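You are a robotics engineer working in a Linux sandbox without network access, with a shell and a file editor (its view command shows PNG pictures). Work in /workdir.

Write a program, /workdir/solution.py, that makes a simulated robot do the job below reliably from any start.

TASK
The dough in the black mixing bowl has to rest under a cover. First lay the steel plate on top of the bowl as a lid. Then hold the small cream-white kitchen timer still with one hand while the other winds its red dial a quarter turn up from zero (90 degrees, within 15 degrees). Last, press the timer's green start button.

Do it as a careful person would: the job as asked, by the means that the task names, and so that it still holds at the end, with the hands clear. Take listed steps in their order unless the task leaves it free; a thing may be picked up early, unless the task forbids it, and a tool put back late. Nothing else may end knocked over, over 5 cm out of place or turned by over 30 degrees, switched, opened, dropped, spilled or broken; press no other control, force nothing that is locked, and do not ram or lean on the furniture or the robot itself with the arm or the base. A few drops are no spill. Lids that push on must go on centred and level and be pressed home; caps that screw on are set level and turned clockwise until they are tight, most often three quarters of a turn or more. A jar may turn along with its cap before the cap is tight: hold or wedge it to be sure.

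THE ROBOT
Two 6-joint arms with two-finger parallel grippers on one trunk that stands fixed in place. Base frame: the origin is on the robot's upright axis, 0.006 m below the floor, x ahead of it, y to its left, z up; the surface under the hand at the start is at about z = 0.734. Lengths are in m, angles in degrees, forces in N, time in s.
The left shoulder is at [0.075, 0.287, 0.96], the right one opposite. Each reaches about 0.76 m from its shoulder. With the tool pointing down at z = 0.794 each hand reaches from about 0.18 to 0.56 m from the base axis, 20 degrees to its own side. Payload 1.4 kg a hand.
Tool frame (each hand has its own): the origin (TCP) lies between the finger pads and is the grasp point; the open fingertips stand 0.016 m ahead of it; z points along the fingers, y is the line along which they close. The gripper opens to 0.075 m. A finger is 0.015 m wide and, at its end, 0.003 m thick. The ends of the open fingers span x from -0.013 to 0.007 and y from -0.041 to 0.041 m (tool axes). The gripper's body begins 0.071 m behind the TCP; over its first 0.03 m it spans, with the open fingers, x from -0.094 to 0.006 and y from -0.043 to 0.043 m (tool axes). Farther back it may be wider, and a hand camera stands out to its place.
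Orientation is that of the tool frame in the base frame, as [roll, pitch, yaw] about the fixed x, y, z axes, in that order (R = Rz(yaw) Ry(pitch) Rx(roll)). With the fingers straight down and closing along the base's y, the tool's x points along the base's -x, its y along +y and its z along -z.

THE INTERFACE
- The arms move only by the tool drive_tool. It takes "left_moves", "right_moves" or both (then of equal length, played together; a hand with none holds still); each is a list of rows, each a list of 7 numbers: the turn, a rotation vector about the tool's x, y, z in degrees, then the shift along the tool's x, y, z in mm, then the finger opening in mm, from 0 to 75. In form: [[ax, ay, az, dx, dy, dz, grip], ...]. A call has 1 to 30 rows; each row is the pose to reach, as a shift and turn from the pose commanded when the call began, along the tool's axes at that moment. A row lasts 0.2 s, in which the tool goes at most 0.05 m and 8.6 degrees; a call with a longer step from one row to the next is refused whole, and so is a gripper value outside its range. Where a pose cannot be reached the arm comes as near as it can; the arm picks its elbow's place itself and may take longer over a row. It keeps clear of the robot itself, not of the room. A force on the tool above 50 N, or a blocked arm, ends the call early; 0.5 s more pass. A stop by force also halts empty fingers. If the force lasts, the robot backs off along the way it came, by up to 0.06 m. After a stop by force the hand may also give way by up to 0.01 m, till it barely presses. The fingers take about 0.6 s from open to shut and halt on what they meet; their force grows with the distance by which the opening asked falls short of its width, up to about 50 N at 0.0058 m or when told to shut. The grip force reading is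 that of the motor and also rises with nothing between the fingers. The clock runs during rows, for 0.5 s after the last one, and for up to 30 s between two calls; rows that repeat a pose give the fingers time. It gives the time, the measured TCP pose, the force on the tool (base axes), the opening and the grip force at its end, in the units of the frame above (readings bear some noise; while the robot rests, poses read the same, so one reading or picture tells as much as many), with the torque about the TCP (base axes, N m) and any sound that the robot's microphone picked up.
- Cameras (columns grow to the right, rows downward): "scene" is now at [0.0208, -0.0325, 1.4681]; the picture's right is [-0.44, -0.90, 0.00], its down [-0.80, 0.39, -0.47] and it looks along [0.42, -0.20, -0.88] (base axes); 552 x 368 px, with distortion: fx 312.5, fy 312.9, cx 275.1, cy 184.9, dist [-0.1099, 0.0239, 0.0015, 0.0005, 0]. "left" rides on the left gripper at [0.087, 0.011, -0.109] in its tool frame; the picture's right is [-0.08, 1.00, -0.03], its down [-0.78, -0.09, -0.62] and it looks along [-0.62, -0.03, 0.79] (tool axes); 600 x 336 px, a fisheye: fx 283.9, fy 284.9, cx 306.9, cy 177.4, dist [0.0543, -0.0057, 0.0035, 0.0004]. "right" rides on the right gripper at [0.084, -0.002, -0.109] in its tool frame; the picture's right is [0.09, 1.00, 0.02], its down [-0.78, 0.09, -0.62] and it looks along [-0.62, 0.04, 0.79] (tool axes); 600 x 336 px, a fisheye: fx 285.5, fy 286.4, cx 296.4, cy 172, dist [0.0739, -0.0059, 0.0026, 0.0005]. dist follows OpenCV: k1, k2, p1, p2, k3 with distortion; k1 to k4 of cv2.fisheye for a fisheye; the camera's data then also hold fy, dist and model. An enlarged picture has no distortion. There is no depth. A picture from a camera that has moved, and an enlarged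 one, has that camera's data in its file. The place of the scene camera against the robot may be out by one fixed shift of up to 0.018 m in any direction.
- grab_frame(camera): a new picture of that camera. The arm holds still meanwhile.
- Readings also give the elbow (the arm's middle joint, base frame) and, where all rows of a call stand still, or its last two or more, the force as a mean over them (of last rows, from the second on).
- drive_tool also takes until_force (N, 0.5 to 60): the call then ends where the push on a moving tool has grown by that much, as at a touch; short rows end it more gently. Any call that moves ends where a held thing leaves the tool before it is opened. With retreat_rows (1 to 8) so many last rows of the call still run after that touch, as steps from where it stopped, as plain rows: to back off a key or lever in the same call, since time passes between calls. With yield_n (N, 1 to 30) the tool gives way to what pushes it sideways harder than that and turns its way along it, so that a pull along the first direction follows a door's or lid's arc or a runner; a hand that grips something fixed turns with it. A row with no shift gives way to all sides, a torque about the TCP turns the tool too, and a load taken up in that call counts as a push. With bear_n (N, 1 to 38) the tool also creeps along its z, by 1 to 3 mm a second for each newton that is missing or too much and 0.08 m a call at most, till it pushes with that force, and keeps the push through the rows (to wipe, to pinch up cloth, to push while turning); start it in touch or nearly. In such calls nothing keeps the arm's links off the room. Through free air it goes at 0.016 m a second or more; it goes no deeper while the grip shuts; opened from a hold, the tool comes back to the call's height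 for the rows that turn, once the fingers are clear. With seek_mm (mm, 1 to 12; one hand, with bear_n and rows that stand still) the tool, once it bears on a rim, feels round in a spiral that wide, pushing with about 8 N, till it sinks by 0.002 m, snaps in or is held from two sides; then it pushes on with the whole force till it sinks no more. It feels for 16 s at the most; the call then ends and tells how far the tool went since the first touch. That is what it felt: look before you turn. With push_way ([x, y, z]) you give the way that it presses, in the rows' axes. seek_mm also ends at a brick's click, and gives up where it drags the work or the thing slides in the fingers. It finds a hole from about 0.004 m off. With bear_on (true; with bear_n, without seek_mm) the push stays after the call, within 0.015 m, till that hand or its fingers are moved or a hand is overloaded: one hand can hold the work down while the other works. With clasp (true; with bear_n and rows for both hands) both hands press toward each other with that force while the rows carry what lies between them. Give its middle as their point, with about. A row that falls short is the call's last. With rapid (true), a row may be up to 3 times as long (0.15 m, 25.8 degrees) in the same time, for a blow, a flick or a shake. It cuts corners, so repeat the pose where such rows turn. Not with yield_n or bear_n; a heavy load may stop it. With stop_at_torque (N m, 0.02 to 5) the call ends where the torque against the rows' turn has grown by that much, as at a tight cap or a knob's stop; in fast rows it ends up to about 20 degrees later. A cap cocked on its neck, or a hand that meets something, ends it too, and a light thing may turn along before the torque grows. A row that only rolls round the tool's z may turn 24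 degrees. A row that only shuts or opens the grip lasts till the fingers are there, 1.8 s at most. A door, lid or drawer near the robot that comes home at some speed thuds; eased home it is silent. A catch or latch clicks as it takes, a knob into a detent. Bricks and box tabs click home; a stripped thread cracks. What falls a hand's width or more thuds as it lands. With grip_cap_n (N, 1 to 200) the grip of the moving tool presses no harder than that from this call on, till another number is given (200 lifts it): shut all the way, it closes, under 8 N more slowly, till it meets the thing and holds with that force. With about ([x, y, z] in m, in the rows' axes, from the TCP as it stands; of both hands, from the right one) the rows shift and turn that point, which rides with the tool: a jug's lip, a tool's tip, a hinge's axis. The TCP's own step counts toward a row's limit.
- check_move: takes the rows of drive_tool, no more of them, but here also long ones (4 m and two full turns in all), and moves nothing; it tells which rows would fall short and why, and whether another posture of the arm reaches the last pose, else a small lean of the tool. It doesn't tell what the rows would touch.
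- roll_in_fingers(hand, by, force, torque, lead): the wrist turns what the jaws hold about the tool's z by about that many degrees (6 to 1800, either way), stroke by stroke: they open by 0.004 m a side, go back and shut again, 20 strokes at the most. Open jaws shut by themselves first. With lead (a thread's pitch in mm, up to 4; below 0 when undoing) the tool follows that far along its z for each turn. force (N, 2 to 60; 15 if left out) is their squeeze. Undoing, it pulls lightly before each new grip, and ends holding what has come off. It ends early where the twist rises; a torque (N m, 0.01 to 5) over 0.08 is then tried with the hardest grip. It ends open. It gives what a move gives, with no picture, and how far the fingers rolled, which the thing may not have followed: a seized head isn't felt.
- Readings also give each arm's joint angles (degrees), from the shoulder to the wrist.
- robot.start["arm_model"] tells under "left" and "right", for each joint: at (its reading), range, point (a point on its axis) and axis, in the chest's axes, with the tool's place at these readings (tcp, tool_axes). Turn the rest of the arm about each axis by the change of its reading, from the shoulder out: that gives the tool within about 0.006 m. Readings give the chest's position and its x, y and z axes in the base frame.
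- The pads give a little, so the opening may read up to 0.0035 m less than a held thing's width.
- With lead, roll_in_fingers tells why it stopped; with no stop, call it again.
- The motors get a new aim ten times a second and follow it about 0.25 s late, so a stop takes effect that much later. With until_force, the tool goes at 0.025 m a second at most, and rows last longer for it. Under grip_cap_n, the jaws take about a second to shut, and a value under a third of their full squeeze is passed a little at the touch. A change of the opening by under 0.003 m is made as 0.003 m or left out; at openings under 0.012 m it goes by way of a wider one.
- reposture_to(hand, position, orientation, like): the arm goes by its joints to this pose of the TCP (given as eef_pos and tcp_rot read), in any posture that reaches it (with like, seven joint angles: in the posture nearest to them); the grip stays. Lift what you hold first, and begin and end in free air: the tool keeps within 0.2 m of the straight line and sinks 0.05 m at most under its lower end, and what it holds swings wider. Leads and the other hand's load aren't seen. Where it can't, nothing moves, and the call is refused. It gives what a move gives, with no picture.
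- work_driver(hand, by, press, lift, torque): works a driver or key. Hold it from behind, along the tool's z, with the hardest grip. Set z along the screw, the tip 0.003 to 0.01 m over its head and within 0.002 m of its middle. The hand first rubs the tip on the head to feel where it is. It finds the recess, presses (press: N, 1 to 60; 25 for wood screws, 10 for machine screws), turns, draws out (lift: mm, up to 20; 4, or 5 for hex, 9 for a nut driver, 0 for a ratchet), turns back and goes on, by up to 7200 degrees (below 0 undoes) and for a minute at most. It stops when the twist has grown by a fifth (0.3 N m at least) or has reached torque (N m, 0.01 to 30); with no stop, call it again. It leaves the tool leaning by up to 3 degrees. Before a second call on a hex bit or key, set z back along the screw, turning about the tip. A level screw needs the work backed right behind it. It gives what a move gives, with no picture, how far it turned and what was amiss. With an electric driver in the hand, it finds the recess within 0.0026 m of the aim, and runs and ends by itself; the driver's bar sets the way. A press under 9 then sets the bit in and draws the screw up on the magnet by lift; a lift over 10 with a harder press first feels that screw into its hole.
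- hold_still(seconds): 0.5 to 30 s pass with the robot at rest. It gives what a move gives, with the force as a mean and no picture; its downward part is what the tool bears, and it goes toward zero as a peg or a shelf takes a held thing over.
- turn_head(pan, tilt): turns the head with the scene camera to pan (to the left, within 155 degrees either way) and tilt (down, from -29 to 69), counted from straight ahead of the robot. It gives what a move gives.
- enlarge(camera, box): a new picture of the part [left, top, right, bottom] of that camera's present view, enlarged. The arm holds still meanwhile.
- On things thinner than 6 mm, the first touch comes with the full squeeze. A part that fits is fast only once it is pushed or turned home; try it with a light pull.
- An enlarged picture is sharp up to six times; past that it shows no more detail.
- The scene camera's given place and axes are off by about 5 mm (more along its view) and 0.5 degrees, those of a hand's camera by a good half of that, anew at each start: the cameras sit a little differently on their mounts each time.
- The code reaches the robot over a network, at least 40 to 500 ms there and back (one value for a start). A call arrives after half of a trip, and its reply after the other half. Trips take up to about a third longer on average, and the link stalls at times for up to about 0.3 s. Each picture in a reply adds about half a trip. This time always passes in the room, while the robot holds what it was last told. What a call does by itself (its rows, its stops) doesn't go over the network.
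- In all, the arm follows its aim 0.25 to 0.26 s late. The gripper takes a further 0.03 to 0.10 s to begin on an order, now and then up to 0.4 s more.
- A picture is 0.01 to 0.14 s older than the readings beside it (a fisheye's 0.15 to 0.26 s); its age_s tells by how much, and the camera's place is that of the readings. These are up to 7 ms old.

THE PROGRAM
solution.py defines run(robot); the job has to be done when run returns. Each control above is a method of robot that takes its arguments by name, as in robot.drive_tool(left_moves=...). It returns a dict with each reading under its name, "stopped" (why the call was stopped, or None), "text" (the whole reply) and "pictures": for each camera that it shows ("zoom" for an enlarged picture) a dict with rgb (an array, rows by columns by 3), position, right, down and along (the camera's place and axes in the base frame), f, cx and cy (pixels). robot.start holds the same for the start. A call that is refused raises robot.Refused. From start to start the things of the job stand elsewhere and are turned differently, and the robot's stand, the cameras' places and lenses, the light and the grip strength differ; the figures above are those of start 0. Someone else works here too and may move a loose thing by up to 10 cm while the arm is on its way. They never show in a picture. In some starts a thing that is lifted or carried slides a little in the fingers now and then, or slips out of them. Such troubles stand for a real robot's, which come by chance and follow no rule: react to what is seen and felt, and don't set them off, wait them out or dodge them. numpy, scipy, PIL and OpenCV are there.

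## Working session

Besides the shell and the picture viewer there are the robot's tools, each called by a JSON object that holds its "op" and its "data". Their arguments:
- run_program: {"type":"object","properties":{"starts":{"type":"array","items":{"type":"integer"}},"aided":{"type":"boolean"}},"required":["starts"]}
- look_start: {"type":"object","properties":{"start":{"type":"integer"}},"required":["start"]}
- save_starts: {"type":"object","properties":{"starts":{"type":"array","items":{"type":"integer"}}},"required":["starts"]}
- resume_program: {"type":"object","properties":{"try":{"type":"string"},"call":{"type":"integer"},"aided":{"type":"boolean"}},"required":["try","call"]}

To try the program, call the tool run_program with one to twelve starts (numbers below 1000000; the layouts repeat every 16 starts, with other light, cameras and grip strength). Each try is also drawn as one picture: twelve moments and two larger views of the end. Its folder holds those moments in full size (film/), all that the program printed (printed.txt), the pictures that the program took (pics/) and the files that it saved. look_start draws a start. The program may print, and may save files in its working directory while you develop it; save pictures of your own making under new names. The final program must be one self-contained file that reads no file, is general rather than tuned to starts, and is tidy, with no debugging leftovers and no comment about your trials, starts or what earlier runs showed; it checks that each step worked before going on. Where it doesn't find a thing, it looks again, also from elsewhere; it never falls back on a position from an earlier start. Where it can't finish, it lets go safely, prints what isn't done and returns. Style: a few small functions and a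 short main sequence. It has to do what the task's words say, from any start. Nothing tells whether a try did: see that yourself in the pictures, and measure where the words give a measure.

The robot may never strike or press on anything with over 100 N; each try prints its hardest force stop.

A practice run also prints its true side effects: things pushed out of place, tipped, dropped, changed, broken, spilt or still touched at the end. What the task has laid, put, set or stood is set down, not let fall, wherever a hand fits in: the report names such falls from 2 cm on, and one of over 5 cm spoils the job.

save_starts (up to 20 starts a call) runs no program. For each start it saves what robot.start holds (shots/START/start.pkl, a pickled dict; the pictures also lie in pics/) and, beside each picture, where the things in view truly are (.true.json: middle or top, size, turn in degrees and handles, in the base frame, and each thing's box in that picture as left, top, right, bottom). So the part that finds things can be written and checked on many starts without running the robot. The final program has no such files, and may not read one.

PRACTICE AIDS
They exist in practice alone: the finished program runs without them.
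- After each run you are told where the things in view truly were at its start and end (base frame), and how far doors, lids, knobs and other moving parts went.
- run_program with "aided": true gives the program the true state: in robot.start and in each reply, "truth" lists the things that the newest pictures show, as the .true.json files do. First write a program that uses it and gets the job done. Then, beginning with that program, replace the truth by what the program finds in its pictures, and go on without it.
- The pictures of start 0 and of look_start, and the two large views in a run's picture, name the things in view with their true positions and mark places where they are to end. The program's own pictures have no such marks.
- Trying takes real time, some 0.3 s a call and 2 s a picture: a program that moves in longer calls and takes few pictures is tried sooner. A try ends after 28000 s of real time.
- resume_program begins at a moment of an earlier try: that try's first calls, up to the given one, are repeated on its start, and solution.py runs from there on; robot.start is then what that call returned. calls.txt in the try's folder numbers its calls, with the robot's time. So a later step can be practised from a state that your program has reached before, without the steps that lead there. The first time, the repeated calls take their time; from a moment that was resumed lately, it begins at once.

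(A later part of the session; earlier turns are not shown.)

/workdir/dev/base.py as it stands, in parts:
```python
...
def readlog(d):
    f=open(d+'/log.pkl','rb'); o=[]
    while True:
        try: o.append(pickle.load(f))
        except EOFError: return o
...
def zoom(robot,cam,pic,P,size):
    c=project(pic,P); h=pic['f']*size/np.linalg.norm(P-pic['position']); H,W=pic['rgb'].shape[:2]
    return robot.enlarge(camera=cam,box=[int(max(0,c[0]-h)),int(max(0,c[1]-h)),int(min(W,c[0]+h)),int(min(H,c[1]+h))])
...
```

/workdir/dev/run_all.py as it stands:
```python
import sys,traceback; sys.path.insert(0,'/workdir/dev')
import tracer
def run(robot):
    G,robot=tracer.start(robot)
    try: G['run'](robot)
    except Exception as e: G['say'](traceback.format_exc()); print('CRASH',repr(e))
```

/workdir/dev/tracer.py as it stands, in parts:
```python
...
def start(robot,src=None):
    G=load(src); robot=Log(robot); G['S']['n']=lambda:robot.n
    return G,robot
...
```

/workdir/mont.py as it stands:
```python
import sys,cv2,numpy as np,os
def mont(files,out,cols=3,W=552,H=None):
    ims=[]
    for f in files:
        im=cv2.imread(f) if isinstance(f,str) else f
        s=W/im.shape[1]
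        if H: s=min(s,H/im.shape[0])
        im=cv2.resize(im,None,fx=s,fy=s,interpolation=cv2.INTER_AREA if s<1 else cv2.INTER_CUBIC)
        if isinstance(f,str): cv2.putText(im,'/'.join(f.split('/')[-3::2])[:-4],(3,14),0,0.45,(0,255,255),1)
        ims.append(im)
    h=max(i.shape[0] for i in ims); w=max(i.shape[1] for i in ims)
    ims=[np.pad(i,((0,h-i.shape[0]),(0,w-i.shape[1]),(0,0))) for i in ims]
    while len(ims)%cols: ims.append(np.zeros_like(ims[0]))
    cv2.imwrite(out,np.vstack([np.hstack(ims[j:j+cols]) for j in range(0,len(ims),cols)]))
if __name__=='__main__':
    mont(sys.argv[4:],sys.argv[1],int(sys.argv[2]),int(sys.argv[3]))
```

```bash
cd /workdir && python3 - <<'E'
from mont import mont
import glob
fs=[]
for d in sorted(glob.glob('runs/037_*')):
    z=sorted(glob.glob(d+'/pics/*zoom*.png')); fs+=z[-2:]+[sorted(glob.glob(d+'/film/*.png'))[-1]]
mont(fs,'pics/end037.png',6,250,170)
for s in (4800,70414):
    p=[f for f in sorted(glob.glob(f'runs/037_start{s}/pics/*.png')) if 'scene' not in f]
    print(s,[f.split('/')[-1][:-4] for f in p])
    mont(p[-24:],f'pics/s{s}.png',6,260,160)
E
cmp solution.py dev/final_036.py && echo same
```

```text
4800 ['000_left', '000_right', '008_zoom', '009_zoom', '010_zoom', '012_right', '015_right', '018_right', '029_zoom', '031_zoom', '033_right', '036_right', '038_right', '057_zoom', '065_zoom', '066_zoom', '083_zoom', '097_zoom', '098_zoom', '100_zoom', '103_left', '107_left', '111_left', '131_right', '136_right', '139_right', '185_right', '188_right', '229_right', '259_zoom', '261_zoom', '263_zoom', '265_zoom', '268_left', '272_left', '276_left', '304_zoom', '306_zoom', '308_zoom', '311_left', '314_left', '319_left', '336_zoom', '338_zoom', '340_zoom']
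70414 ['000_left', '000_right', '006_zoom', '007_zoom', '008_zoom', '011_left', '013_left', '017_left', '032_zoom', '041_zoom', '042_zoom', '059_zoom', '130_zoom', '132_zoom', '134_left', '137_left', '140_left', '155_zoom', '163_zoom', '164_zoom', '179_zoom', '200_zoom', '213_zoom', '214_zoom', '216_zoom', '219_left', '223_left', '226_left', '242_right', '245_right', '250_right', '254_right', '293_right', '334_right', '357_zoom', '359_zoom', '361_zoom', '363_zoom', '366_left', '368_left', '370_left', '386_zoom', '388_zoom', '390_zoom']
same
```

View /workdir/pics/end037.png

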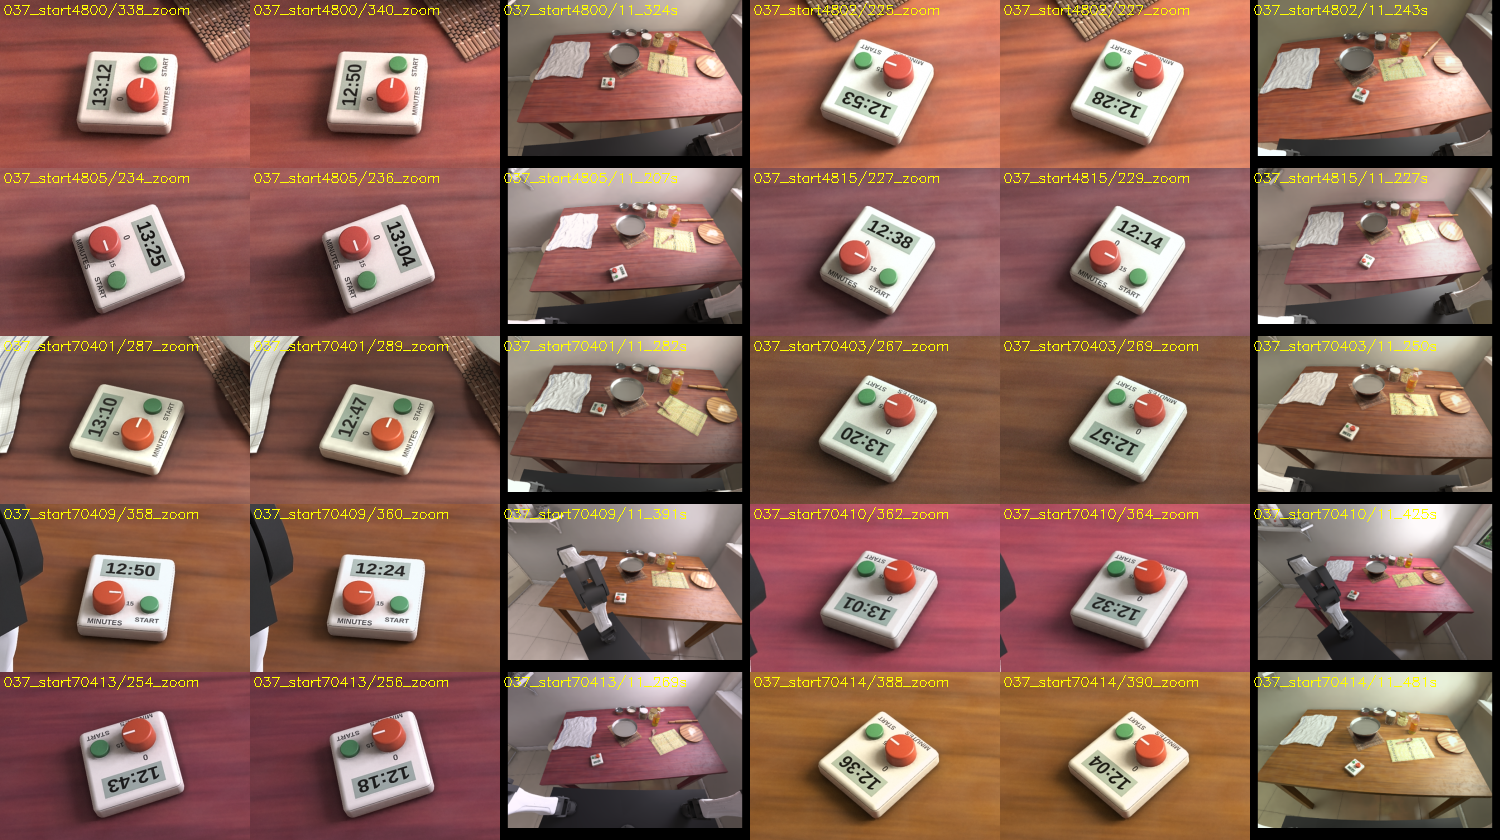

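View /workdir/pics/s4800.png

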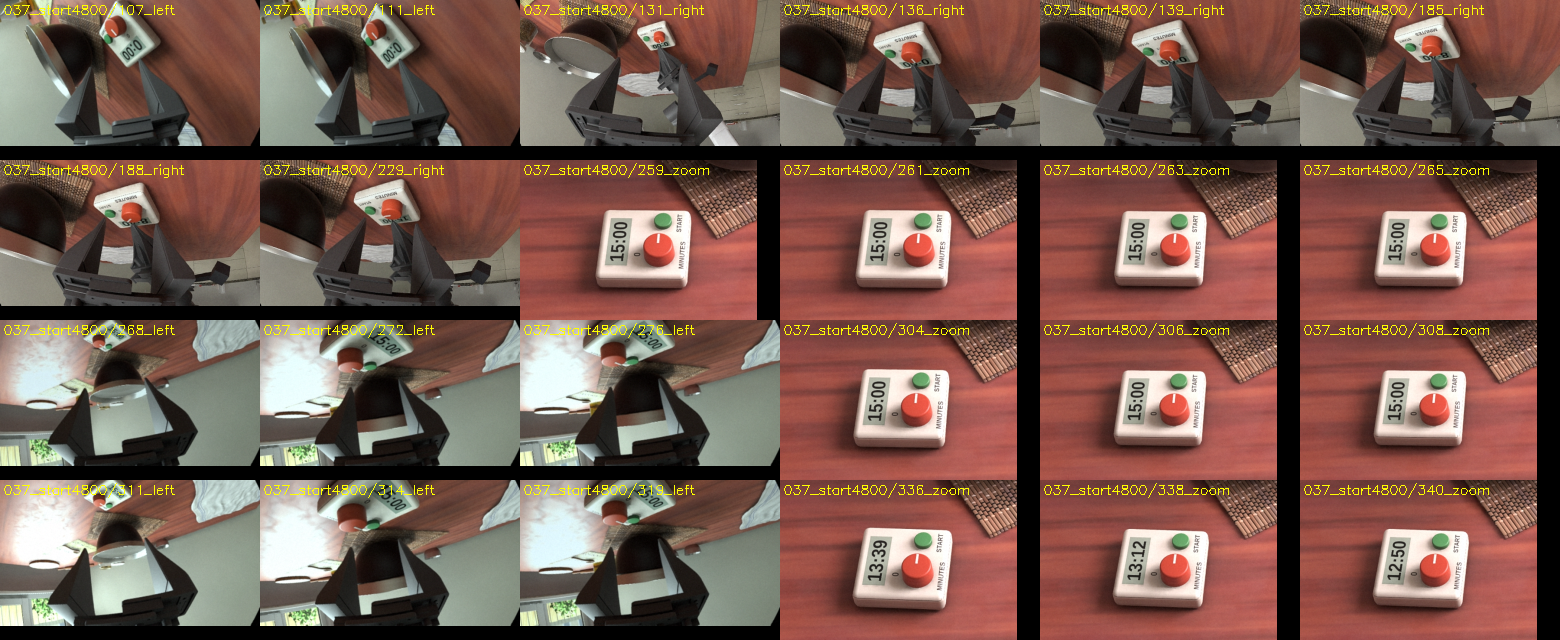

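View /workdir/pics/s70414.png

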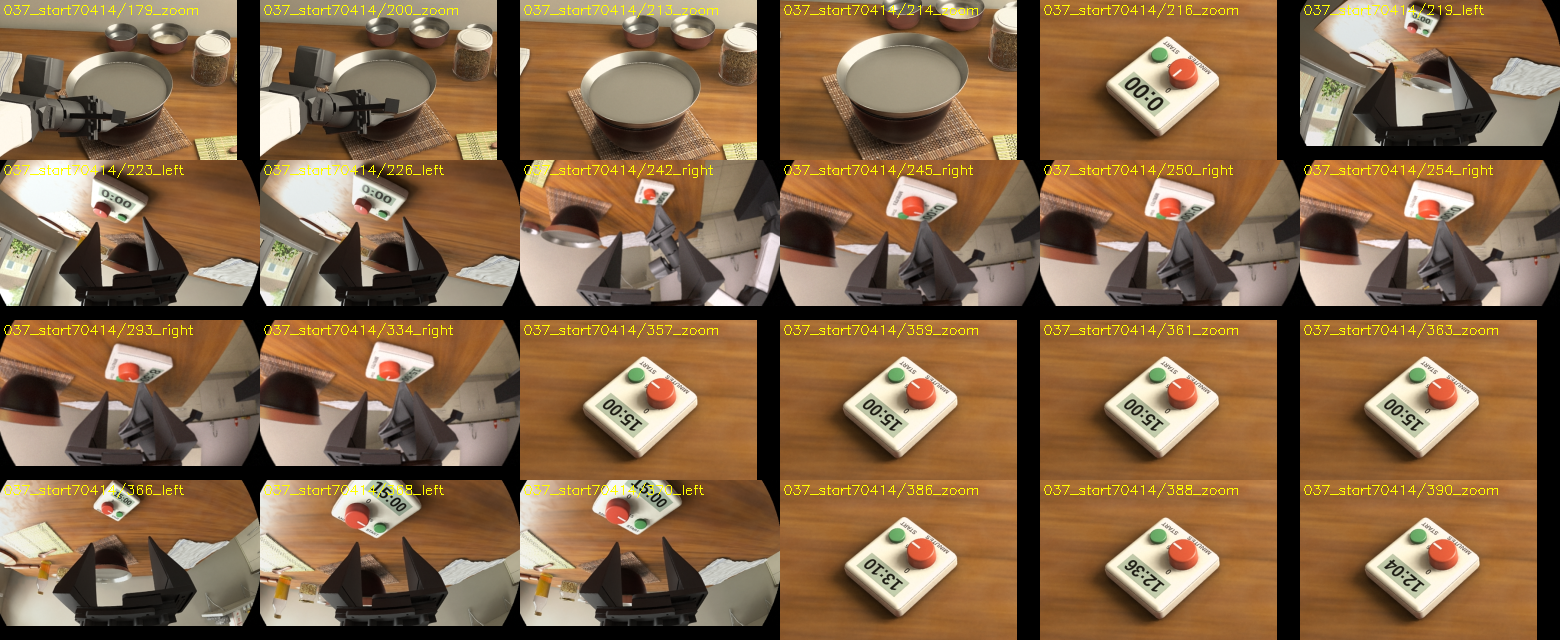

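```bash
cd /workdir && awk '$1>=236 && $1<=302 {printf "%s:%.1f%s ", $1,$2-p,substr($4,1,1)} {p=$2}' runs/037_start4800/calls.txt; echo; echo; awk '$1>=28 && $1<=125 {printf "%s:%.1f%s ", $1,$2-p,substr($4,1,1)} {p=$2}' runs/037_start70414/calls.txt; cp dev/run_all.py solution.py; cat tr.sh
```

```text
236:2.2r 237:1.8d 238:0.0g 239:3.2d 240:0.8d 241:0.0g 242:2.4d 243:0.8d 244:1.1d 245:0.1g 246:3.7d 247:0.8d 248:0.8d 249:0.8d 250:0.8d 251:0.8d 252:0.8d 253:0.8d 254:0.7d 255:0.8d 256:0.8d 257:0.8d 258:0.8d 259:0.8d 260:1.8d 261:1.8d 262:1.8d 263:1.7d 264:1.8d 265:1.8d 266:2.4d 267:1.2d 268:2.0d 269:2.1r 270:0.1g 271:0.6e 272:2.5h 273:0.1e 274:2.1h 275:0.1e 276:2.1r 277:1.8d 278:0.1g 279:3.9d 280:0.8d 281:0.1g 282:2.4d 283:0.7d 284:0.8d 285:0.1g 286:3.0d 287:0.8d 288:0.7d 289:0.8d 290:0.8d 291:0.8d 292:1.0d 293:0.9d 294:0.8d 295:1.8d 296:1.5d 297:1.2d 298:2.0d 299:2.1r 300:0.1g 301:0.6e 302:2.6h 

28:2.4d 29:1.1d 30:1.1d 31:4.0d 32:1.3d 33:1.1d 34:0.5e 35:1.1e 36:1.3d 37:1.2d 38:1.1d 39:1.1d 40:1.1d 41:1.1d 42:1.1d 43:1.2d 44:1.1d 45:1.1d 46:1.1d 47:1.2d 48:1.1d 49:0.5e 50:2.0d 51:1.7d 52:1.3d 53:1.2d 54:1.1d 55:1.2d 56:1.2d 57:1.1d 58:1.2d 59:1.2d 60:1.2d 61:1.1d 62:1.2d 63:1.2d 64:1.1d 65:1.1d 66:1.2d 67:1.2d 68:1.3d 69:1.2d 70:1.1d 71:1.2d 72:1.1d 73:1.2d 74:1.2d 75:1.1d 76:1.4d 77:1.3d 78:1.1d 79:3.5d 80:1.2d 81:1.1d 82:1.9d 83:1.1d 84:1.2d 85:1.1d 86:1.2d 87:1.1d 88:1.1d 89:1.2d 90:1.1d 91:1.2d 92:1.2d 93:1.1d 94:1.2d 95:1.2d 96:1.1d 97:1.1d 98:2.2d 99:1.1d 100:1.2d 101:1.1d 102:1.1d 103:1.1d 104:1.6d 105:1.9d 106:2.5r 107:0.4g 108:1.1e 109:1.3g 110:1.0e 111:3.2r 112:0.4g 113:3.2d 114:0.4g 115:2.5d 116:1.1d 117:0.4g 118:2.7d 119:1.2d 120:1.1d 121:1.2d 122:1.2d 123:1.2d 124:1.1d 125:7.9d #!/bin/bash
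# tr.sh RUN from to [grep -v pattern]
awk -v a=$2 -v b=$3 '$1+0>=a && $1+0<=b' /workdir/runs/$1/trace.txt | grep -v "${4:-zzzz}" | sed 's/  */ /g' | cut -c1-${W:-130}
```

{"op": "run_program", "data": {"starts": [4800,70414], "aided": true}}

```text
start 4800: the program ran to its end; ended at 282 s after 263 calls; force stops 0; side effects: none; picture: runs/038_start4800/film.png
truly, at the start (base frame, m): steel plate middle [0.43, -0.235, 0.746], turned -153.0 degrees; mixing bowl middle [0.69, -0.083, 0.783], turned -95.0 degrees; kitchen timer middle [0.546, 0.033, 0.745], turned -10.0 degrees; timer dial middle [0.529, 0.019, 0.765], turned to 0.0 degrees (shut 0.0, open 180.0); timer start button middle [0.566, 0.012, 0.759], slid to -0.0 (shut 0.0, open 0.002); bamboo mat strip middle [0.574, -0.381, 0.738], turned to -0.1 degrees (shut -10.0, open 270.0); bamboo mat strip middle [0.574, -0.381, 0.735], turned to -0.0 degrees (shut -100.0, open 100.0); small wooden spoon middle [0.625, -0.347, 0.745], turned -26.0 degrees; bamboo mat strip middle [0.61, -0.395, 0.738], turned to 0.2 degrees (shut -100.0, open 100.0); bamboo mat strip middle [0.648, -0.409, 0.738], turned to -0.1 degrees (shut -100.0, open 100.0); onion dough middle [0.689, -0.075, 0.767]
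truly, at the end (base frame, m): steel plate middle [0.685, -0.083, 0.838], turned -151.0 degrees; mixing bowl middle [0.685, -0.086, 0.783], turned -96.0 degrees; kitchen timer middle [0.538, 0.039, 0.745], turned -10.0 degrees; timer dial middle [0.521, 0.025, 0.765], turned to 90.0 degrees (shut 0.0, open 180.0); timer start button middle [0.558, 0.018, 0.759], slid to -0.0 (shut 0.0, open 0.002)
truly, parts that move: timer dial turns from 0 (shut) to 180 (open) degrees: 0 at the start, 0 to 90 on the way, 90 at the end; timer start button slides from 0 (shut) to 2 (open) mm: -0 at the start, -0 to -0 on the way, -0 at the end; bamboo mat strip turns from -10 (shut) to 270 (open) degrees: -0.1 at the start, -0.1 to -0.1 on the way, -0.1 at the end; bamboo mat strip turns from -100 (shut) to 100 (open) degrees: -0 at the start, -0 to -0 on the way, -0 at the end; bamboo mat strip turns from -100 (shut) to 100 (open) degrees: 0.2 at the start, 0.2 to 0.2 on the way, 0.2 at the end; bamboo mat strip turns from -100 (shut) to 100 (open) degrees: -0.1 at the start, -0.1 to -0.1 on the way, -0.1 at the end; bamboo mat strip turns from -100 (shut) to 100 (open) degrees: -0 at the start, -0 to -0 on the way, -0 at the end; bamboo mat strip turns from -100 (shut) to 100 (open) degrees: 0 at the start, 0 to 0 on the way, 0 at the end
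the right arm stopped: stopped in row 7 (right hand): the held thing left the tool; the commanded pose is now the measured one
Done.

start 70414: the program ran to its end; ended at 363 s after 259 calls; force stops 0; side effects: none; picture: runs/038_start70414/film.png
truly, at the start (base frame, m): steel plate middle [0.428, -0.187, 0.818], turned 106.0 degrees; mixing bowl middle [0.789, 0.064, 0.859], turned -94.0 degrees; kitchen timer middle [0.488, 0.122, 0.817], turned 48.0 degrees; timer dial middle [0.49, 0.098, 0.836], turned to 0.0 degrees (shut 0.0, open 180.0); timer start button middle [0.52, 0.129, 0.831], slid to -0.0 (shut 0.0, open 0.002); bamboo mat strip middle [0.584, -0.29, 0.81], turned to -0.1 degrees (shut -10.0, open 270.0); bamboo mat strip middle [0.584, -0.29, 0.807], turned to -0.0 degrees (shut -100.0, open 100.0); bamboo mat strip middle [0.626, -0.285, 0.81], turned to 0.2 degrees (shut -100.0, open 100.0)
truly, at the end (base frame, m): steel plate middle [0.793, 0.067, 0.919], turned 160.0 degrees; mixing bowl middle [0.788, 0.066, 0.859], turned -92.0 degrees; kitchen timer middle [0.49, 0.12, 0.817], turned 48.0 degrees; timer dial middle [0.493, 0.095, 0.836], turned to 90.0 degrees (shut 0.0, open 180.0); timer start button middle [0.522, 0.126, 0.831], slid to -0.0 (shut 0.0, open 0.002)
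truly, parts that move: timer dial turns from 0 (shut) to 180 (open) degrees: 0 at the start, 0 to 90.3 on the way, 90 at the end; timer start button slides from 0 (shut) to 2 (open) mm: -0 at the start, -0 to 2 on the way, -0 at the end; bamboo mat strip turns from -10 (shut) to 270 (open) degrees: -0.1 at the start, -0.1 to -0.1 on the way, -0.1 at the end; bamboo mat strip turns from -100 (shut) to 100 (open) degrees: -0 at the start, -0 to -0 on the way, -0 at the end; bamboo mat strip turns from -100 (shut) to 100 (open) degrees: 0.2 at the start, 0.2 to 0.2 on the way, 0.2 at the end; bamboo mat strip turns from -100 (shut) to 100 (open) degrees: -0 at the start, -0 to -0 on the way, -0 at the end; bamboo mat strip turns from -100 (shut) to 100 (open) degrees: -0 at the start, -0 to -0 on the way, -0 at the end; bamboo mat strip turns from -100 (shut) to 100 (open) degrees: 0 at the start, 0 to 0 on the way, 0 at the end
Done.
```

```bash
cd /workdir && cp dev/final_036.py solution.py && W=120 ./tr.sh 038_start4800 226 263 "survey\|fit " ; cat > dev/btn.py <<'E'
import sys,numpy as np
sys.path.insert(0,'/workdir/dev')
from base import readlog
np.set_printoptions(precision=1,suppress=True,linewidth=200)
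d,a,b=sys.argv[1],int(sys.argv[2]),int(sys.argv[3])
for n,name,kw,r in readlog('/workdir/runs/'+d):
    if a<=n<=b and 'left_eef_pos' in r:
        t={x['name']:x for x in r.get('truth',[])}
        s='left' if 'left_moves' in kw else 'right'
        if 'timer start button' in t: print(n,np.array(t['timer start button']['centre'])*1000,np.array(r[s+'_eef_pos'])*1000,r[s+'_tcp_rot'],r.get('heard',''))
E
python3 dev/btn.py 038_start4800 236 258
```

```text
227 dial 90
227 == timer_set True
229 dial 91
233 == timer_running False
234 swing l [487.9 78.7 918.5] F [-6.4 3.2 -0.7] w 0.0 
235 fingers l [487.8 78.2 917.4] F [-2. 0.6 -0.5] w 74.9 
236 dial 90
236 learn left [16.6 11.2 -5.8] [ 1.1 2.9 -1.2]
237 reach l [567.3 15.1 802.6] F [-2.8 1.9 1.1] w 58.9 
238 reach l [567.9 15.5 798.4] F [-9.1 6. 2.6] w 58.9 
239 dial 89
239 learn left [ 21.6 -1.4 -10.7] [ 3.2 3.4 -0.2]
240 reach l [564. 13.8 784. ] F [ 8.8 -5.1 -3.3] w 58.9 
241 reach l [570.6 15. 804.1] F [ 8.6 -5.3 -2.9] w 58.9 
242 reach l [567.8 15. 800.6] F [ 1. -0.1 -0.9] w 58.9 
243 dial 88
243 learn left [ 22.2 -4. -11.2] [ 3.5 3.4 -0.2]
244 fingers l [568.7 13.7 800.2] F [-1.3 -0.5 -1.5] w 0.0 
245 reach l [576.5 9.3 796. ] F [-6. 3. 1.9] w 0.0 
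246 reach l [575.6 10.4 783.4] F [ 0.6 -1.2 0.8] w 0.0 
247 touch l [574.7 9.5 776.5] F [-7.9 4.5 3.1] w 0.0 
248 touch l [575.1 11. 772.9] F [-4.5 3.6 1.5] w 0.0 
249 touch l [576.4 10.4 771.3] F [-5.4 2.7 1.8] w 0.0 
250 touch l [577. 9.4 771. ] F [-5.9 2.7 2.7] w 0.0 
251 touch l [579.2 8.4 770.7] F [-6.3 3.9 3.1] w 0.0 
252 touch l [580.3 7.8 771.2] F [-0.7 0.7 2.4] w 0.0 
252 touched [ 4.7 -1.7 4.2]
253 press l [577.8 9.2 764.2] F [ 0.9 -0.9 5.1] w 0.0 {'heard': 'click'} 
254 let_go l [578.6 8.5 765.9] F [-2.9 1.8 1.2] w 0.0 
255 let_go l [574.1 10.5 808.1] F [-0.8 -0.1 -1.9] w 0.0 
255 == press_start None
256 park l [537.8 18.6 979.7] F [-4.3 2. -3.8] w 0.0 
257 swing l [ 59.5 522.5 1019.7] F [-0.3 4.4 1.4] w 0.0 
259 dial 89
263 == timer_running True
237 [568.  11. 759.] [559.5   2.2 812.4] [178.7, 43.0, 142.0] 
238 [568.  11. 759.] [560.1   2.6 808.2] [179.1, 42.8, 142.6] 
240 [568.  11. 759.] [551.6   6.6 800.7] [-179.1, 43.1, 142.8] 
241 [568.  11. 759.] [558.1   8.  821.2] [-179.5, 45.2, 142.8] 
242 [568.  11. 759.] [555.3   8.  817.7] [-179.0, 44.9, 142.7] 
244 [568.  11. 759.] [555.7   8.7 818. ] [-179.0, 44.9, 142.8] 
245 [568.  11. 759.] [563.4   4.3 814. ] [-179.2, 45.7, 142.6] 
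246 [568.  11. 759.] [562.6   5.4 801.2] [-179.1, 44.7, 143.0] 
247 [568.  11. 759.] [561.7   4.4 794.2] [-179.0, 44.4, 142.9] 
248 [568.  11. 759.] [562.1   5.9 790.6] [-179.0, 44.3, 143.0] 
249 [568.  11. 759.] [563.4   5.3 789. ] [-179.0, 44.4, 143.0] 
250 [568.  11. 759.] [564.    4.4 788.8] [-179.1, 44.8, 143.0] 
251 [568.  11. 759.] [566.2   3.4 788.6] [-179.2, 45.2, 142.9] 
252 [568.  11. 759.] [567.2   2.8 789.2] [-179.3, 45.7, 142.8] 
253 [562.  16. 759.] [564.8   4.2 782.1] [-179.3, 45.3, 142.6] click
254 [562.  16. 759.] [565.5   3.5 783.9] [-179.4, 45.6, 142.5] 
255 [558.  18. 759.] [561.2   5.4 825.6] [-179.0, 43.7, 142.7] 
256 [558.  18. 759.] [537.8  18.6 979.7] [-179.0, 43.5, 142.6] 
257 [558.  18. 759.] [  60.5 -522.  1019.2] [-180.0, 0.1, 90.4] 
```

```bash
cd /workdir && cat > solution.py <<'E'
def run(robot):
    print("\n".join(l for l in robot.start["text"].split("\n") if l.startswith("left")))
    p = robot.grab_frame(camera="scene")["pictures"]["scene"]
    import numpy as np
    c = np.array([p["right"], p["down"], p["along"]]) @ (np.array([.75, .09, .9]) - p["position"])
    u, v = c[:2] / c[2] * p["f"] + [p["cx"], p["cy"]]
    robot.enlarge(camera="scene", box=[int(u-85), max(0,int(v-60)), int(u+85), int(v+60)])
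    robot.grab_frame(camera="left")
E
```

```text
(no output)
```

{"op": "resume_program", "data": {"try": "037_start70414", "call": 75}}

```text
start 70414: the program ran to its end; ended at 101 s after 3 calls; force stops 0; side effects: thali is still touched; picture: runs/039_start70414/film.png
truly, at the start (base frame, m): steel plate middle [0.428, -0.187, 0.818], turned 106.0 degrees; mixing bowl middle [0.789, 0.064, 0.859], turned -94.0 degrees; kitchen timer middle [0.488, 0.122, 0.817], turned 48.0 degrees; timer dial middle [0.49, 0.098, 0.836], turned to 0.0 degrees (shut 0.0, open 180.0); timer start button middle [0.52, 0.129, 0.831], slid to -0.0 (shut 0.0, open 0.002); bamboo mat strip middle [0.584, -0.29, 0.81], turned to -0.1 degrees (shut -10.0, open 270.0); bamboo mat strip middle [0.584, -0.29, 0.807], turned to -0.0 degrees (shut -100.0, open 100.0); bamboo mat strip middle [0.626, -0.285, 0.81], turned to 0.2 degrees (shut -100.0, open 100.0)
truly, at the end (base frame, m): steel plate middle [0.736, 0.062, 0.922], turned 157.0 degrees; kitchen timer middle [0.488, 0.122, 0.817], turned 48.0 degrees; timer dial middle [0.49, 0.098, 0.836], turned to 0.0 degrees (shut 0.0, open 180.0); timer start button middle [0.52, 0.129, 0.831], slid to -0.0 (shut 0.0, open 0.002); bamboo mat strip middle [0.794, 0.155, 0.807], turned to -0.0 degrees (shut -100.0, open 100.0); bamboo mat strip middle [0.797, 0.157, 0.81], turned to -0.2 degrees (shut -10.0, open 270.0); bamboo mat strip middle [0.813, 0.114, 0.807], turned to -0.0 degrees (shut -100.0, open 100.0); bamboo mat strip middle [0.816, 0.116, 0.81], turned to 0.3 degrees (shut -100.0, open 100.0); bamboo mat strip middle [0.835, 0.077, 0.81], turned to 0.1 degrees (shut -100.0,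 open 100.0); bamboo mat middle [0.834, 0.071, 0.807], turned -94.0 degrees; bamboo mat strip middle [0.853, 0.038, 0.81], turned to -0.0 degrees (shut -100.0, open 100.0); bamboo mat strip middle [0.854, 0.028, 0.807], turned to 0.0 degrees (shut -100.0, open 100.0); bamboo mat strip middle [0.873, -0.003, 0.81], turned to -0.0 degrees (shut -100.0, open 100.0); bamboo mat strip middle [0.874, -0.013, 0.807], turned to -0.0 degrees (shut -100.0, open 100.0); small wooden spoon middle [0.739, -0.248, 0.818], turned -69.0 degrees; bamboo mat strip middle [0.671, -0.279, 0.81], turned to -0.0 degrees (shut -100.0, open 100.0)
truly, parts that move: timer dial turns from 0 (shut) to 180 (open) degrees: 0 at the start, 0 to 0 on the way, 0 at the end; timer start button slides from 0 (shut) to 2 (open) mm: -0 at the start, -0 to -0 on the way, -0 at the end; bamboo mat strip turns from -10 (shut) to 270 (open) degrees: -0.1 at the start, -0.1 to -0.1 on the way, -0.1 at the end; bamboo mat strip turns from -100 (shut) to 100 (open) degrees: -0 at the start, -0 to -0 on the way, -0 at the end; bamboo mat strip turns from -100 (shut) to 100 (open) degrees: 0.2 at the start, 0.2 to 0.2 on the way, 0.2 at the end; bamboo mat strip turns from -100 (shut) to 100 (open) degrees: -0 at the start, -0 to -0 on the way, -0 at the end; bamboo mat strip turns from -100 (shut) to 100 (open) degrees: -0 at the start, -0 to -0 on the way, -0 at the end; bamboo mat strip turns from -100 (shut) to 100 (open) degrees: 0 at the start, 0 to 0 on the way, 0 at the end
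left_eef_pos: [0.6289, 0.0615, 0.927]
left_tcp_rot: [-144.2, -32.1, -110.0]
left_wrist_force: [4.6, 0.3, -0.5]
left_ft_torque: [0.12, 0.18, 0.0]
left_gripper_width: 0.006
left_grasp_force: 38.5
left_joint angles: [11.3, 53.3, 0.0, 59.6, 30.3, 59.1, 102.4]
left_elbow: [0.2871, 0.2551, 1.1182]
left joints allow a turn about the tool's z of: [220.0, -10.0]
```

```bash
cd /workdir && cp dev/final_036.py solution.py && python3 - <<'E'
from mont import mont
import glob
d=sorted(glob.glob('runs/039*'))[-1]
mont(['runs/037_start70414/pics/041_zoom.png','runs/037_start70414/pics/059_zoom.png',sorted(glob.glob(d+'/pics/*zoom.png'))[-1],sorted(glob.glob(d+'/pics/*left.png'))[-1]],'pics/a.png',2,520,380)
E
```

```text
(no output)
```

View /workdir/pics/a.png

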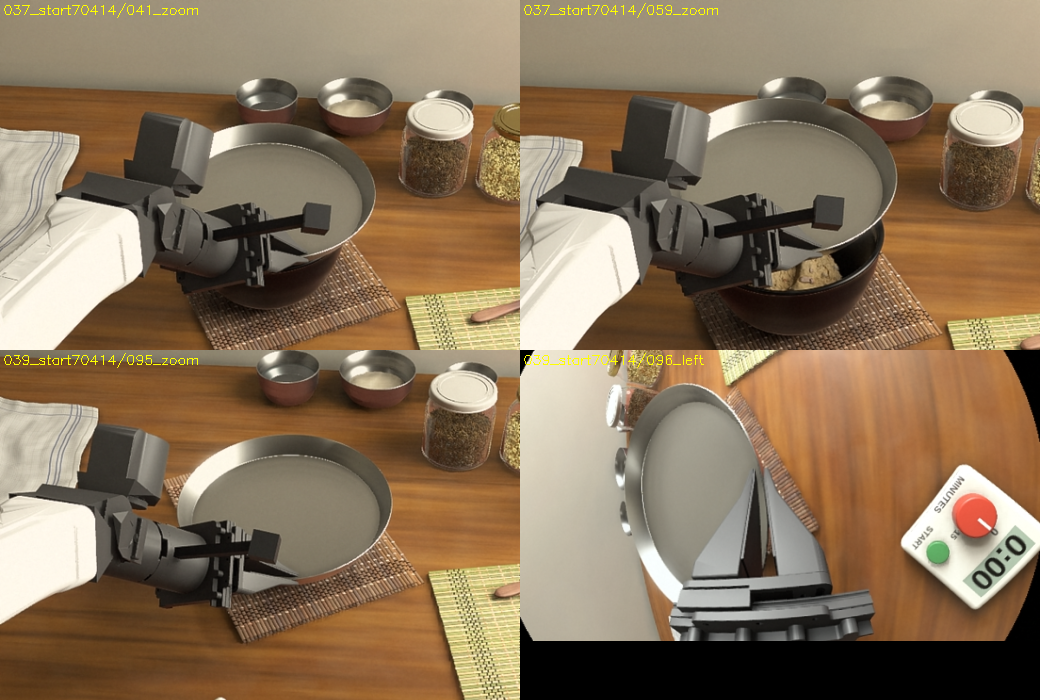

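```bash
cd /workdir && cat > solution.py <<'E'
def run(robot):
    print("\n".join(l for l in robot.start["text"].split("\n") if l.startswith("left")))
E
```

```text
(no output)
```

{"op": "resume_program", "data": {"try": "037_start70414", "call": 33}}

```text
start 70414: the program ran to its end; ended at 49 s after 0 calls; force stops 0; side effects: thali is still touched; picture: runs/040_start70414/film.png
truly, at the start (base frame, m): steel plate middle [0.428, -0.187, 0.818], turned 106.0 degrees; mixing bowl middle [0.789, 0.064, 0.859], turned -94.0 degrees; kitchen timer middle [0.488, 0.122, 0.817], turned 48.0 degrees; timer dial middle [0.49, 0.098, 0.836], turned to 0.0 degrees (shut 0.0, open 180.0); timer start button middle [0.52, 0.129, 0.831], slid to -0.0 (shut 0.0, open 0.002); bamboo mat strip middle [0.584, -0.29, 0.81], turned to -0.1 degrees (shut -10.0, open 270.0); bamboo mat strip middle [0.584, -0.29, 0.807], turned to -0.0 degrees (shut -100.0, open 100.0); bamboo mat strip middle [0.626, -0.285, 0.81], turned to 0.2 degrees (shut -100.0, open 100.0)
truly, at the end (base frame, m): steel plate middle [0.791, 0.053, 0.93], turned 168.0 degrees; mixing bowl middle [0.789, 0.064, 0.859], turned -94.0 degrees; kitchen timer middle [0.488, 0.122, 0.817], turned 48.0 degrees; timer dial middle [0.49, 0.098, 0.836], turned to 0.0 degrees (shut 0.0, open 180.0); timer start button middle [0.52, 0.129, 0.831], slid to -0.0 (shut 0.0, open 0.002); onion dough middle [0.787, 0.073, 0.842]; bamboo mat middle [0.834, 0.071, 0.807], turned -94.0 degrees; bamboo mat strip middle [0.813, 0.114, 0.807], turned to -0.0 degrees (shut -100.0, open 100.0); bamboo mat strip middle [0.835, 0.077, 0.81], turned to 0.0 degrees (shut -100.0, open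 100.0); bamboo mat strip middle [0.816, 0.116, 0.81], turned to 0.2 degrees (shut -100.0, open 100.0); bamboo mat strip middle [0.853, 0.038, 0.81], turned to 0.0 degrees (shut -100.0, open 100.0); bamboo mat strip middle [0.794, 0.155, 0.807], turned to -0.0 degrees (shut -100.0, open 100.0); bamboo mat strip middle [0.797, 0.157, 0.81], turned to -0.2 degrees (shut -10.0, open 270.0); bamboo mat strip middle [0.873, -0.003, 0.81], turned to -0.0 degrees (shut -100.0, open 100.0); bamboo mat strip middle [0.874, -0.013, 0.807], turned to -0.0 degrees (shut -100.0, open 100.0); small wooden spoon middle [0.739, -0.248, 0.818], turned -69.0 degrees
truly, parts that move: timer dial turns from 0 (shut) to 180 (open) degrees: 0 at the start, 0 to 0 on the way, 0 at the end; timer start button slides from 0 (shut) to 2 (open) mm: -0 at the start, -0 to -0 on the way, -0 at the end; bamboo mat strip turns from -10 (shut) to 270 (open) degrees: -0.1 at the start, -0.1 to -0.1 on the way, -0.1 at the end; bamboo mat strip turns from -100 (shut) to 100 (open) degrees: -0 at the start, -0 to -0 on the way, -0 at the end; bamboo mat strip turns from -100 (shut) to 100 (open) degrees: 0.2 at the start, 0.2 to 0.2 on the way, 0.2 at the end; bamboo mat strip turns from -100 (shut) to 100 (open) degrees: -0 at the start, -0 to -0 on the way, -0 at the end; bamboo mat strip turns from -100 (shut) to 100 (open) degrees: -0 at the start, -0 to -0 on the way, -0 at the end; bamboo mat strip turns from -100 (shut) to 100 (open) degrees: 0 at the start, 0 to 0 on the way, 0 at the end
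left_eef_pos: [0.6871, 0.0356, 0.9422]
left_tcp_rot: [-143.7, -28.0, -98.2]
left_wrist_force: [14.8, -3.3, -2.9]
left_ft_torque: [-0.03, 0.36, -0.02]
left_gripper_width: 0.006
left_grasp_force: 39.8
left_joint angles: [15.4, 68.8, 0.0, 25.9, 43.6, 72.5, 113.2]
left_elbow: [0.3171, 0.2291, 1.0562]
left joints allow a turn about the tool's z of: [0.0, 0.0]
```

{"op": "resume_program", "data": {"try": "037_start70414", "call": 48}}

```text
start 70414: the program ran to its end; ended at 66 s after 0 calls; force stops 0; side effects: thali is still touched; picture: runs/041_start70414/film.png
truly, at the start (base frame, m): steel plate middle [0.428, -0.187, 0.818], turned 106.0 degrees; mixing bowl middle [0.789, 0.064, 0.859], turned -94.0 degrees; kitchen timer middle [0.488, 0.122, 0.817], turned 48.0 degrees; timer dial middle [0.49, 0.098, 0.836], turned to 0.0 degrees (shut 0.0, open 180.0); timer start button middle [0.52, 0.129, 0.831], slid to -0.0 (shut 0.0, open 0.002); bamboo mat strip middle [0.584, -0.29, 0.81], turned to -0.1 degrees (shut -10.0, open 270.0); bamboo mat strip middle [0.584, -0.29, 0.807], turned to -0.0 degrees (shut -100.0, open 100.0); bamboo mat strip middle [0.626, -0.285, 0.81], turned to 0.2 degrees (shut -100.0, open 100.0)
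truly, at the end (base frame, m): steel plate middle [0.813, 0.072, 0.951], turned 170.0 degrees; mixing bowl middle [0.789, 0.064, 0.859], turned -94.0 degrees; kitchen timer middle [0.488, 0.122, 0.817], turned 48.0 degrees; timer dial middle [0.49, 0.098, 0.836], turned to 0.0 degrees (shut 0.0, open 180.0); timer start button middle [0.52, 0.129, 0.831], slid to -0.0 (shut 0.0, open 0.002); onion dough middle [0.787, 0.073, 0.842]; bamboo mat strip middle [0.813, 0.114, 0.807], turned to -0.0 degrees (shut -100.0, open 100.0); bamboo mat strip middle [0.816, 0.116, 0.81], turned to 0.2 degrees (shut -100.0, open 100.0); bamboo mat strip middle [0.835, 0.077, 0.81], turned to 0.0 degrees (shut -100.0, open 100.0); bamboo mat middle [0.834, 0.071, 0.807], turned -94.0 degrees; bamboo mat strip middle [0.794, 0.155, 0.807], turned to -0.0 degrees (shut -100.0, open 100.0); bamboo mat strip middle [0.797, 0.157, 0.81], turned to -0.2 degrees (shut -10.0, open 270.0); bamboo mat strip middle [0.853, 0.038, 0.81], turned to 0.0 degrees (shut -100.0, open 100.0); bamboo mat strip middle [0.854, 0.028, 0.807], turned to 0.0 degrees (shut -100.0, open 100.0); bamboo mat strip middle [0.873, -0.003, 0.81], turned to -0.0 degrees (shut -100.0, open 100.0); bamboo mat strip middle [0.874, -0.013, 0.807], turned to -0.0 degrees (shut -100.0, open 100.0)
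truly, parts that move: timer dial turns from 0 (shut) to 180 (open) degrees: 0 at the start, 0 to 0 on the way, 0 at the end; timer start button slides from 0 (shut) to 2 (open) mm: -0 at the start, -0 to -0 on the way, -0 at the end; bamboo mat strip turns from -10 (shut) to 270 (open) degrees: -0.1 at the start, -0.1 to -0.1 on the way, -0.1 at the end; bamboo mat strip turns from -100 (shut) to 100 (open) degrees: -0 at the start, -0 to -0 on the way, -0 at the end; bamboo mat strip turns from -100 (shut) to 100 (open) degrees: 0.2 at the start, 0.2 to 0.2 on the way, 0.2 at the end; bamboo mat strip turns from -100 (shut) to 100 (open) degrees: -0 at the start, -0 to -0 on the way, -0 at the end; bamboo mat strip turns from -100 (shut) to 100 (open) degrees: 0 at the start, 0 to 0 on the way, 0 at the end; bamboo mat strip turns from -100 (shut) to 100 (open) degrees: 0.2 at the start, 0.2 to 0.2 on the way, 0.2 at the end
left_eef_pos: [0.702, 0.0487, 0.9501]
left_tcp_rot: [-140.5, -28.0, -99.0]
left_wrist_force: [-2.7, 1.8, -0.8]
left_ft_torque: [-0.1, 0.19, 0.02]
left_gripper_width: 0.006
left_grasp_force: 40.0
left_joint angles: [13.9, 73.7, 0.0, 15.8, 46.2, 72.2, 112.5]
left_elbow: [0.3251, 0.2341, 1.0342]
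left hand out of reach, approached as far as the arm can: row 1 (row 1: the arm is stretched; short by 0.01 m and 0.0 degrees)
left joints allow a turn about the tool's z of: [0.0, 0.0]
```

```bash
cd /workdir && cp dev/final_036.py solution.py && W=125 ./tr.sh 038_start70414 28 62 "survey" | head -60
```

```text
28 fit 22 q 0.75 k 1.00 d [ 0.7 0.3 -14.4] [5.2 6.8 0. ] tilt 8.6
28 plate-seat [-373.8 -258.7 -68.5] tilt 8.6
29 reach l [358.7 -97.7 982.1] F [ 8.1 -4.2 -2.2] w 7.6 
30 reach l [359.3 -98.3 989.9] F [-4.1 2.4 -3. ] w 7.6 
31 reach l [ 361. -100.1 982.6] F [-2.6 2.4 -1.5] w 7.6 
31 lay 1.58 az 12 slope 0
32 reach l [686.2 25.3 985.6] F [-3.6 0.6 -0.4] w 7.6 
33 reach l [690.7 34.1 968.7] F [ 4.5 -1.9 -2.7] w 7.4 
34 reach l [686.7 39. 971.5] F [15.8 -5. -1. ] w 7.4 
35 fit 15 q 0.62 k 1.00 d [ 7.7 -7.4 -10.1] [ 1.4 3.5 -0. ] tilt 4.9
35 plate-seat [-15.1 -9.8 26. ] tilt 4.9
35 learn left [ 2.8 -9.7 16.8] [ 1. -1. -0.]
36 wall True
36 lay 0.90 az 8 slope 0
37 reach l [705.8 53.6 967.2] F [ 4.6 -1.1 -1. ] w 7.4 
38 reach l [702.3 50.1 967.8] F [ 7.1 -2.2 -1.3] w 7.4 
39 reach l [702.6 51. 958.1] F [-12.1 1.9 -2.7] w 7.4 
40 touch l [702.6 49.5 949.4] F [ 0.9 -0.1 0. ] w 7.4 
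41 touch l [702.9 49. 947.7] F [1.2 0.4 1.1] w 7.4 
42 touch l [703.3 48.8 945.6] F [ 4. -0.6 -0.4] w 7.4 
43 touch l [704.1 48.9 944.7] F [-6.6 1.5 1. ] w 7.4 
44 touch l [705.1 48.7 944.7] F [-4.2 1.1 0. ] w 7.4 
45 touch l [705. 48.2 944.4] F [ 2.7 -0.5 -1.4] w 7.4 
46 touch l [704.7 48.4 943.4] F [ 5.3 -0.7 0.8] w 7.2 
47 touch l [705.2 49.4 941.5] F [-12.9 2.5 -1.2] w 7.0 
48 touch l [704.6 48. 941.8] F [ 5.2 -2.1 1. ] w 7.0 
49 touch l [703.8 47.7 938.1] F [-1.6 1. 0.4] w 6.4 
50 touch l [703.9 48.4 938.6] F [ 9.1 -1.3 -0.5] w 6.4 
51 touch l [703.8 49.3 938.2] F [ 5.7 -1.2 0.4] w 6.4 
51 touched [ 1.9 -0.3 0.9]
52 fit 16 q 0.62 k 1.00 d [13. 5. 8.2] [ 1.2 -6.1 0. ] tilt 7.3
52 plate-seat [28.7 5.2 2. ] tilt 7.3
52 learn left [21.1 -5. -4.9] [ 2.1 -7.1 -0. ]
53 seat_plate l [725.6 56.3 929.1] F [-4. 1.8 -2.2] w 6.6 
53 lay 0.80 az 4 slope 0
54 reach l [701.3 61.3 943.9] F [-8.3 0.9 -3.6] w 6.4 
55 reach l [697.1 57.7 950.4] F [ 0.8 -0.4 -3. ] w 6.8 
56 reach l [698.8 58. 960.2] F [-3.5 -0.1 -5.1] w 6.8 
57 touch l [701.6 58. 950.3] F [-2.6 0.7 -3.3] w 6.8 
58 touch l [701.5 57.8 949.1] F [ 6.6 -1. -0.8] w 6.8 
59 touch l [701.5 57.9 945.1] F [ 8.8 -2.2 -0.5] w 6.6 
60 touch l [701.7 57.9 944.9] F [ 5.5 -1.6 -1.1] w 6.6 
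61 touch l [701.6 57.8 941.2] F [ 6.7 -1.7 -1.5] w 6.4 
62 touch l [701.8 57.7 941. ] F [ 0.3 -0.4 -2.7] w 6.4 
```

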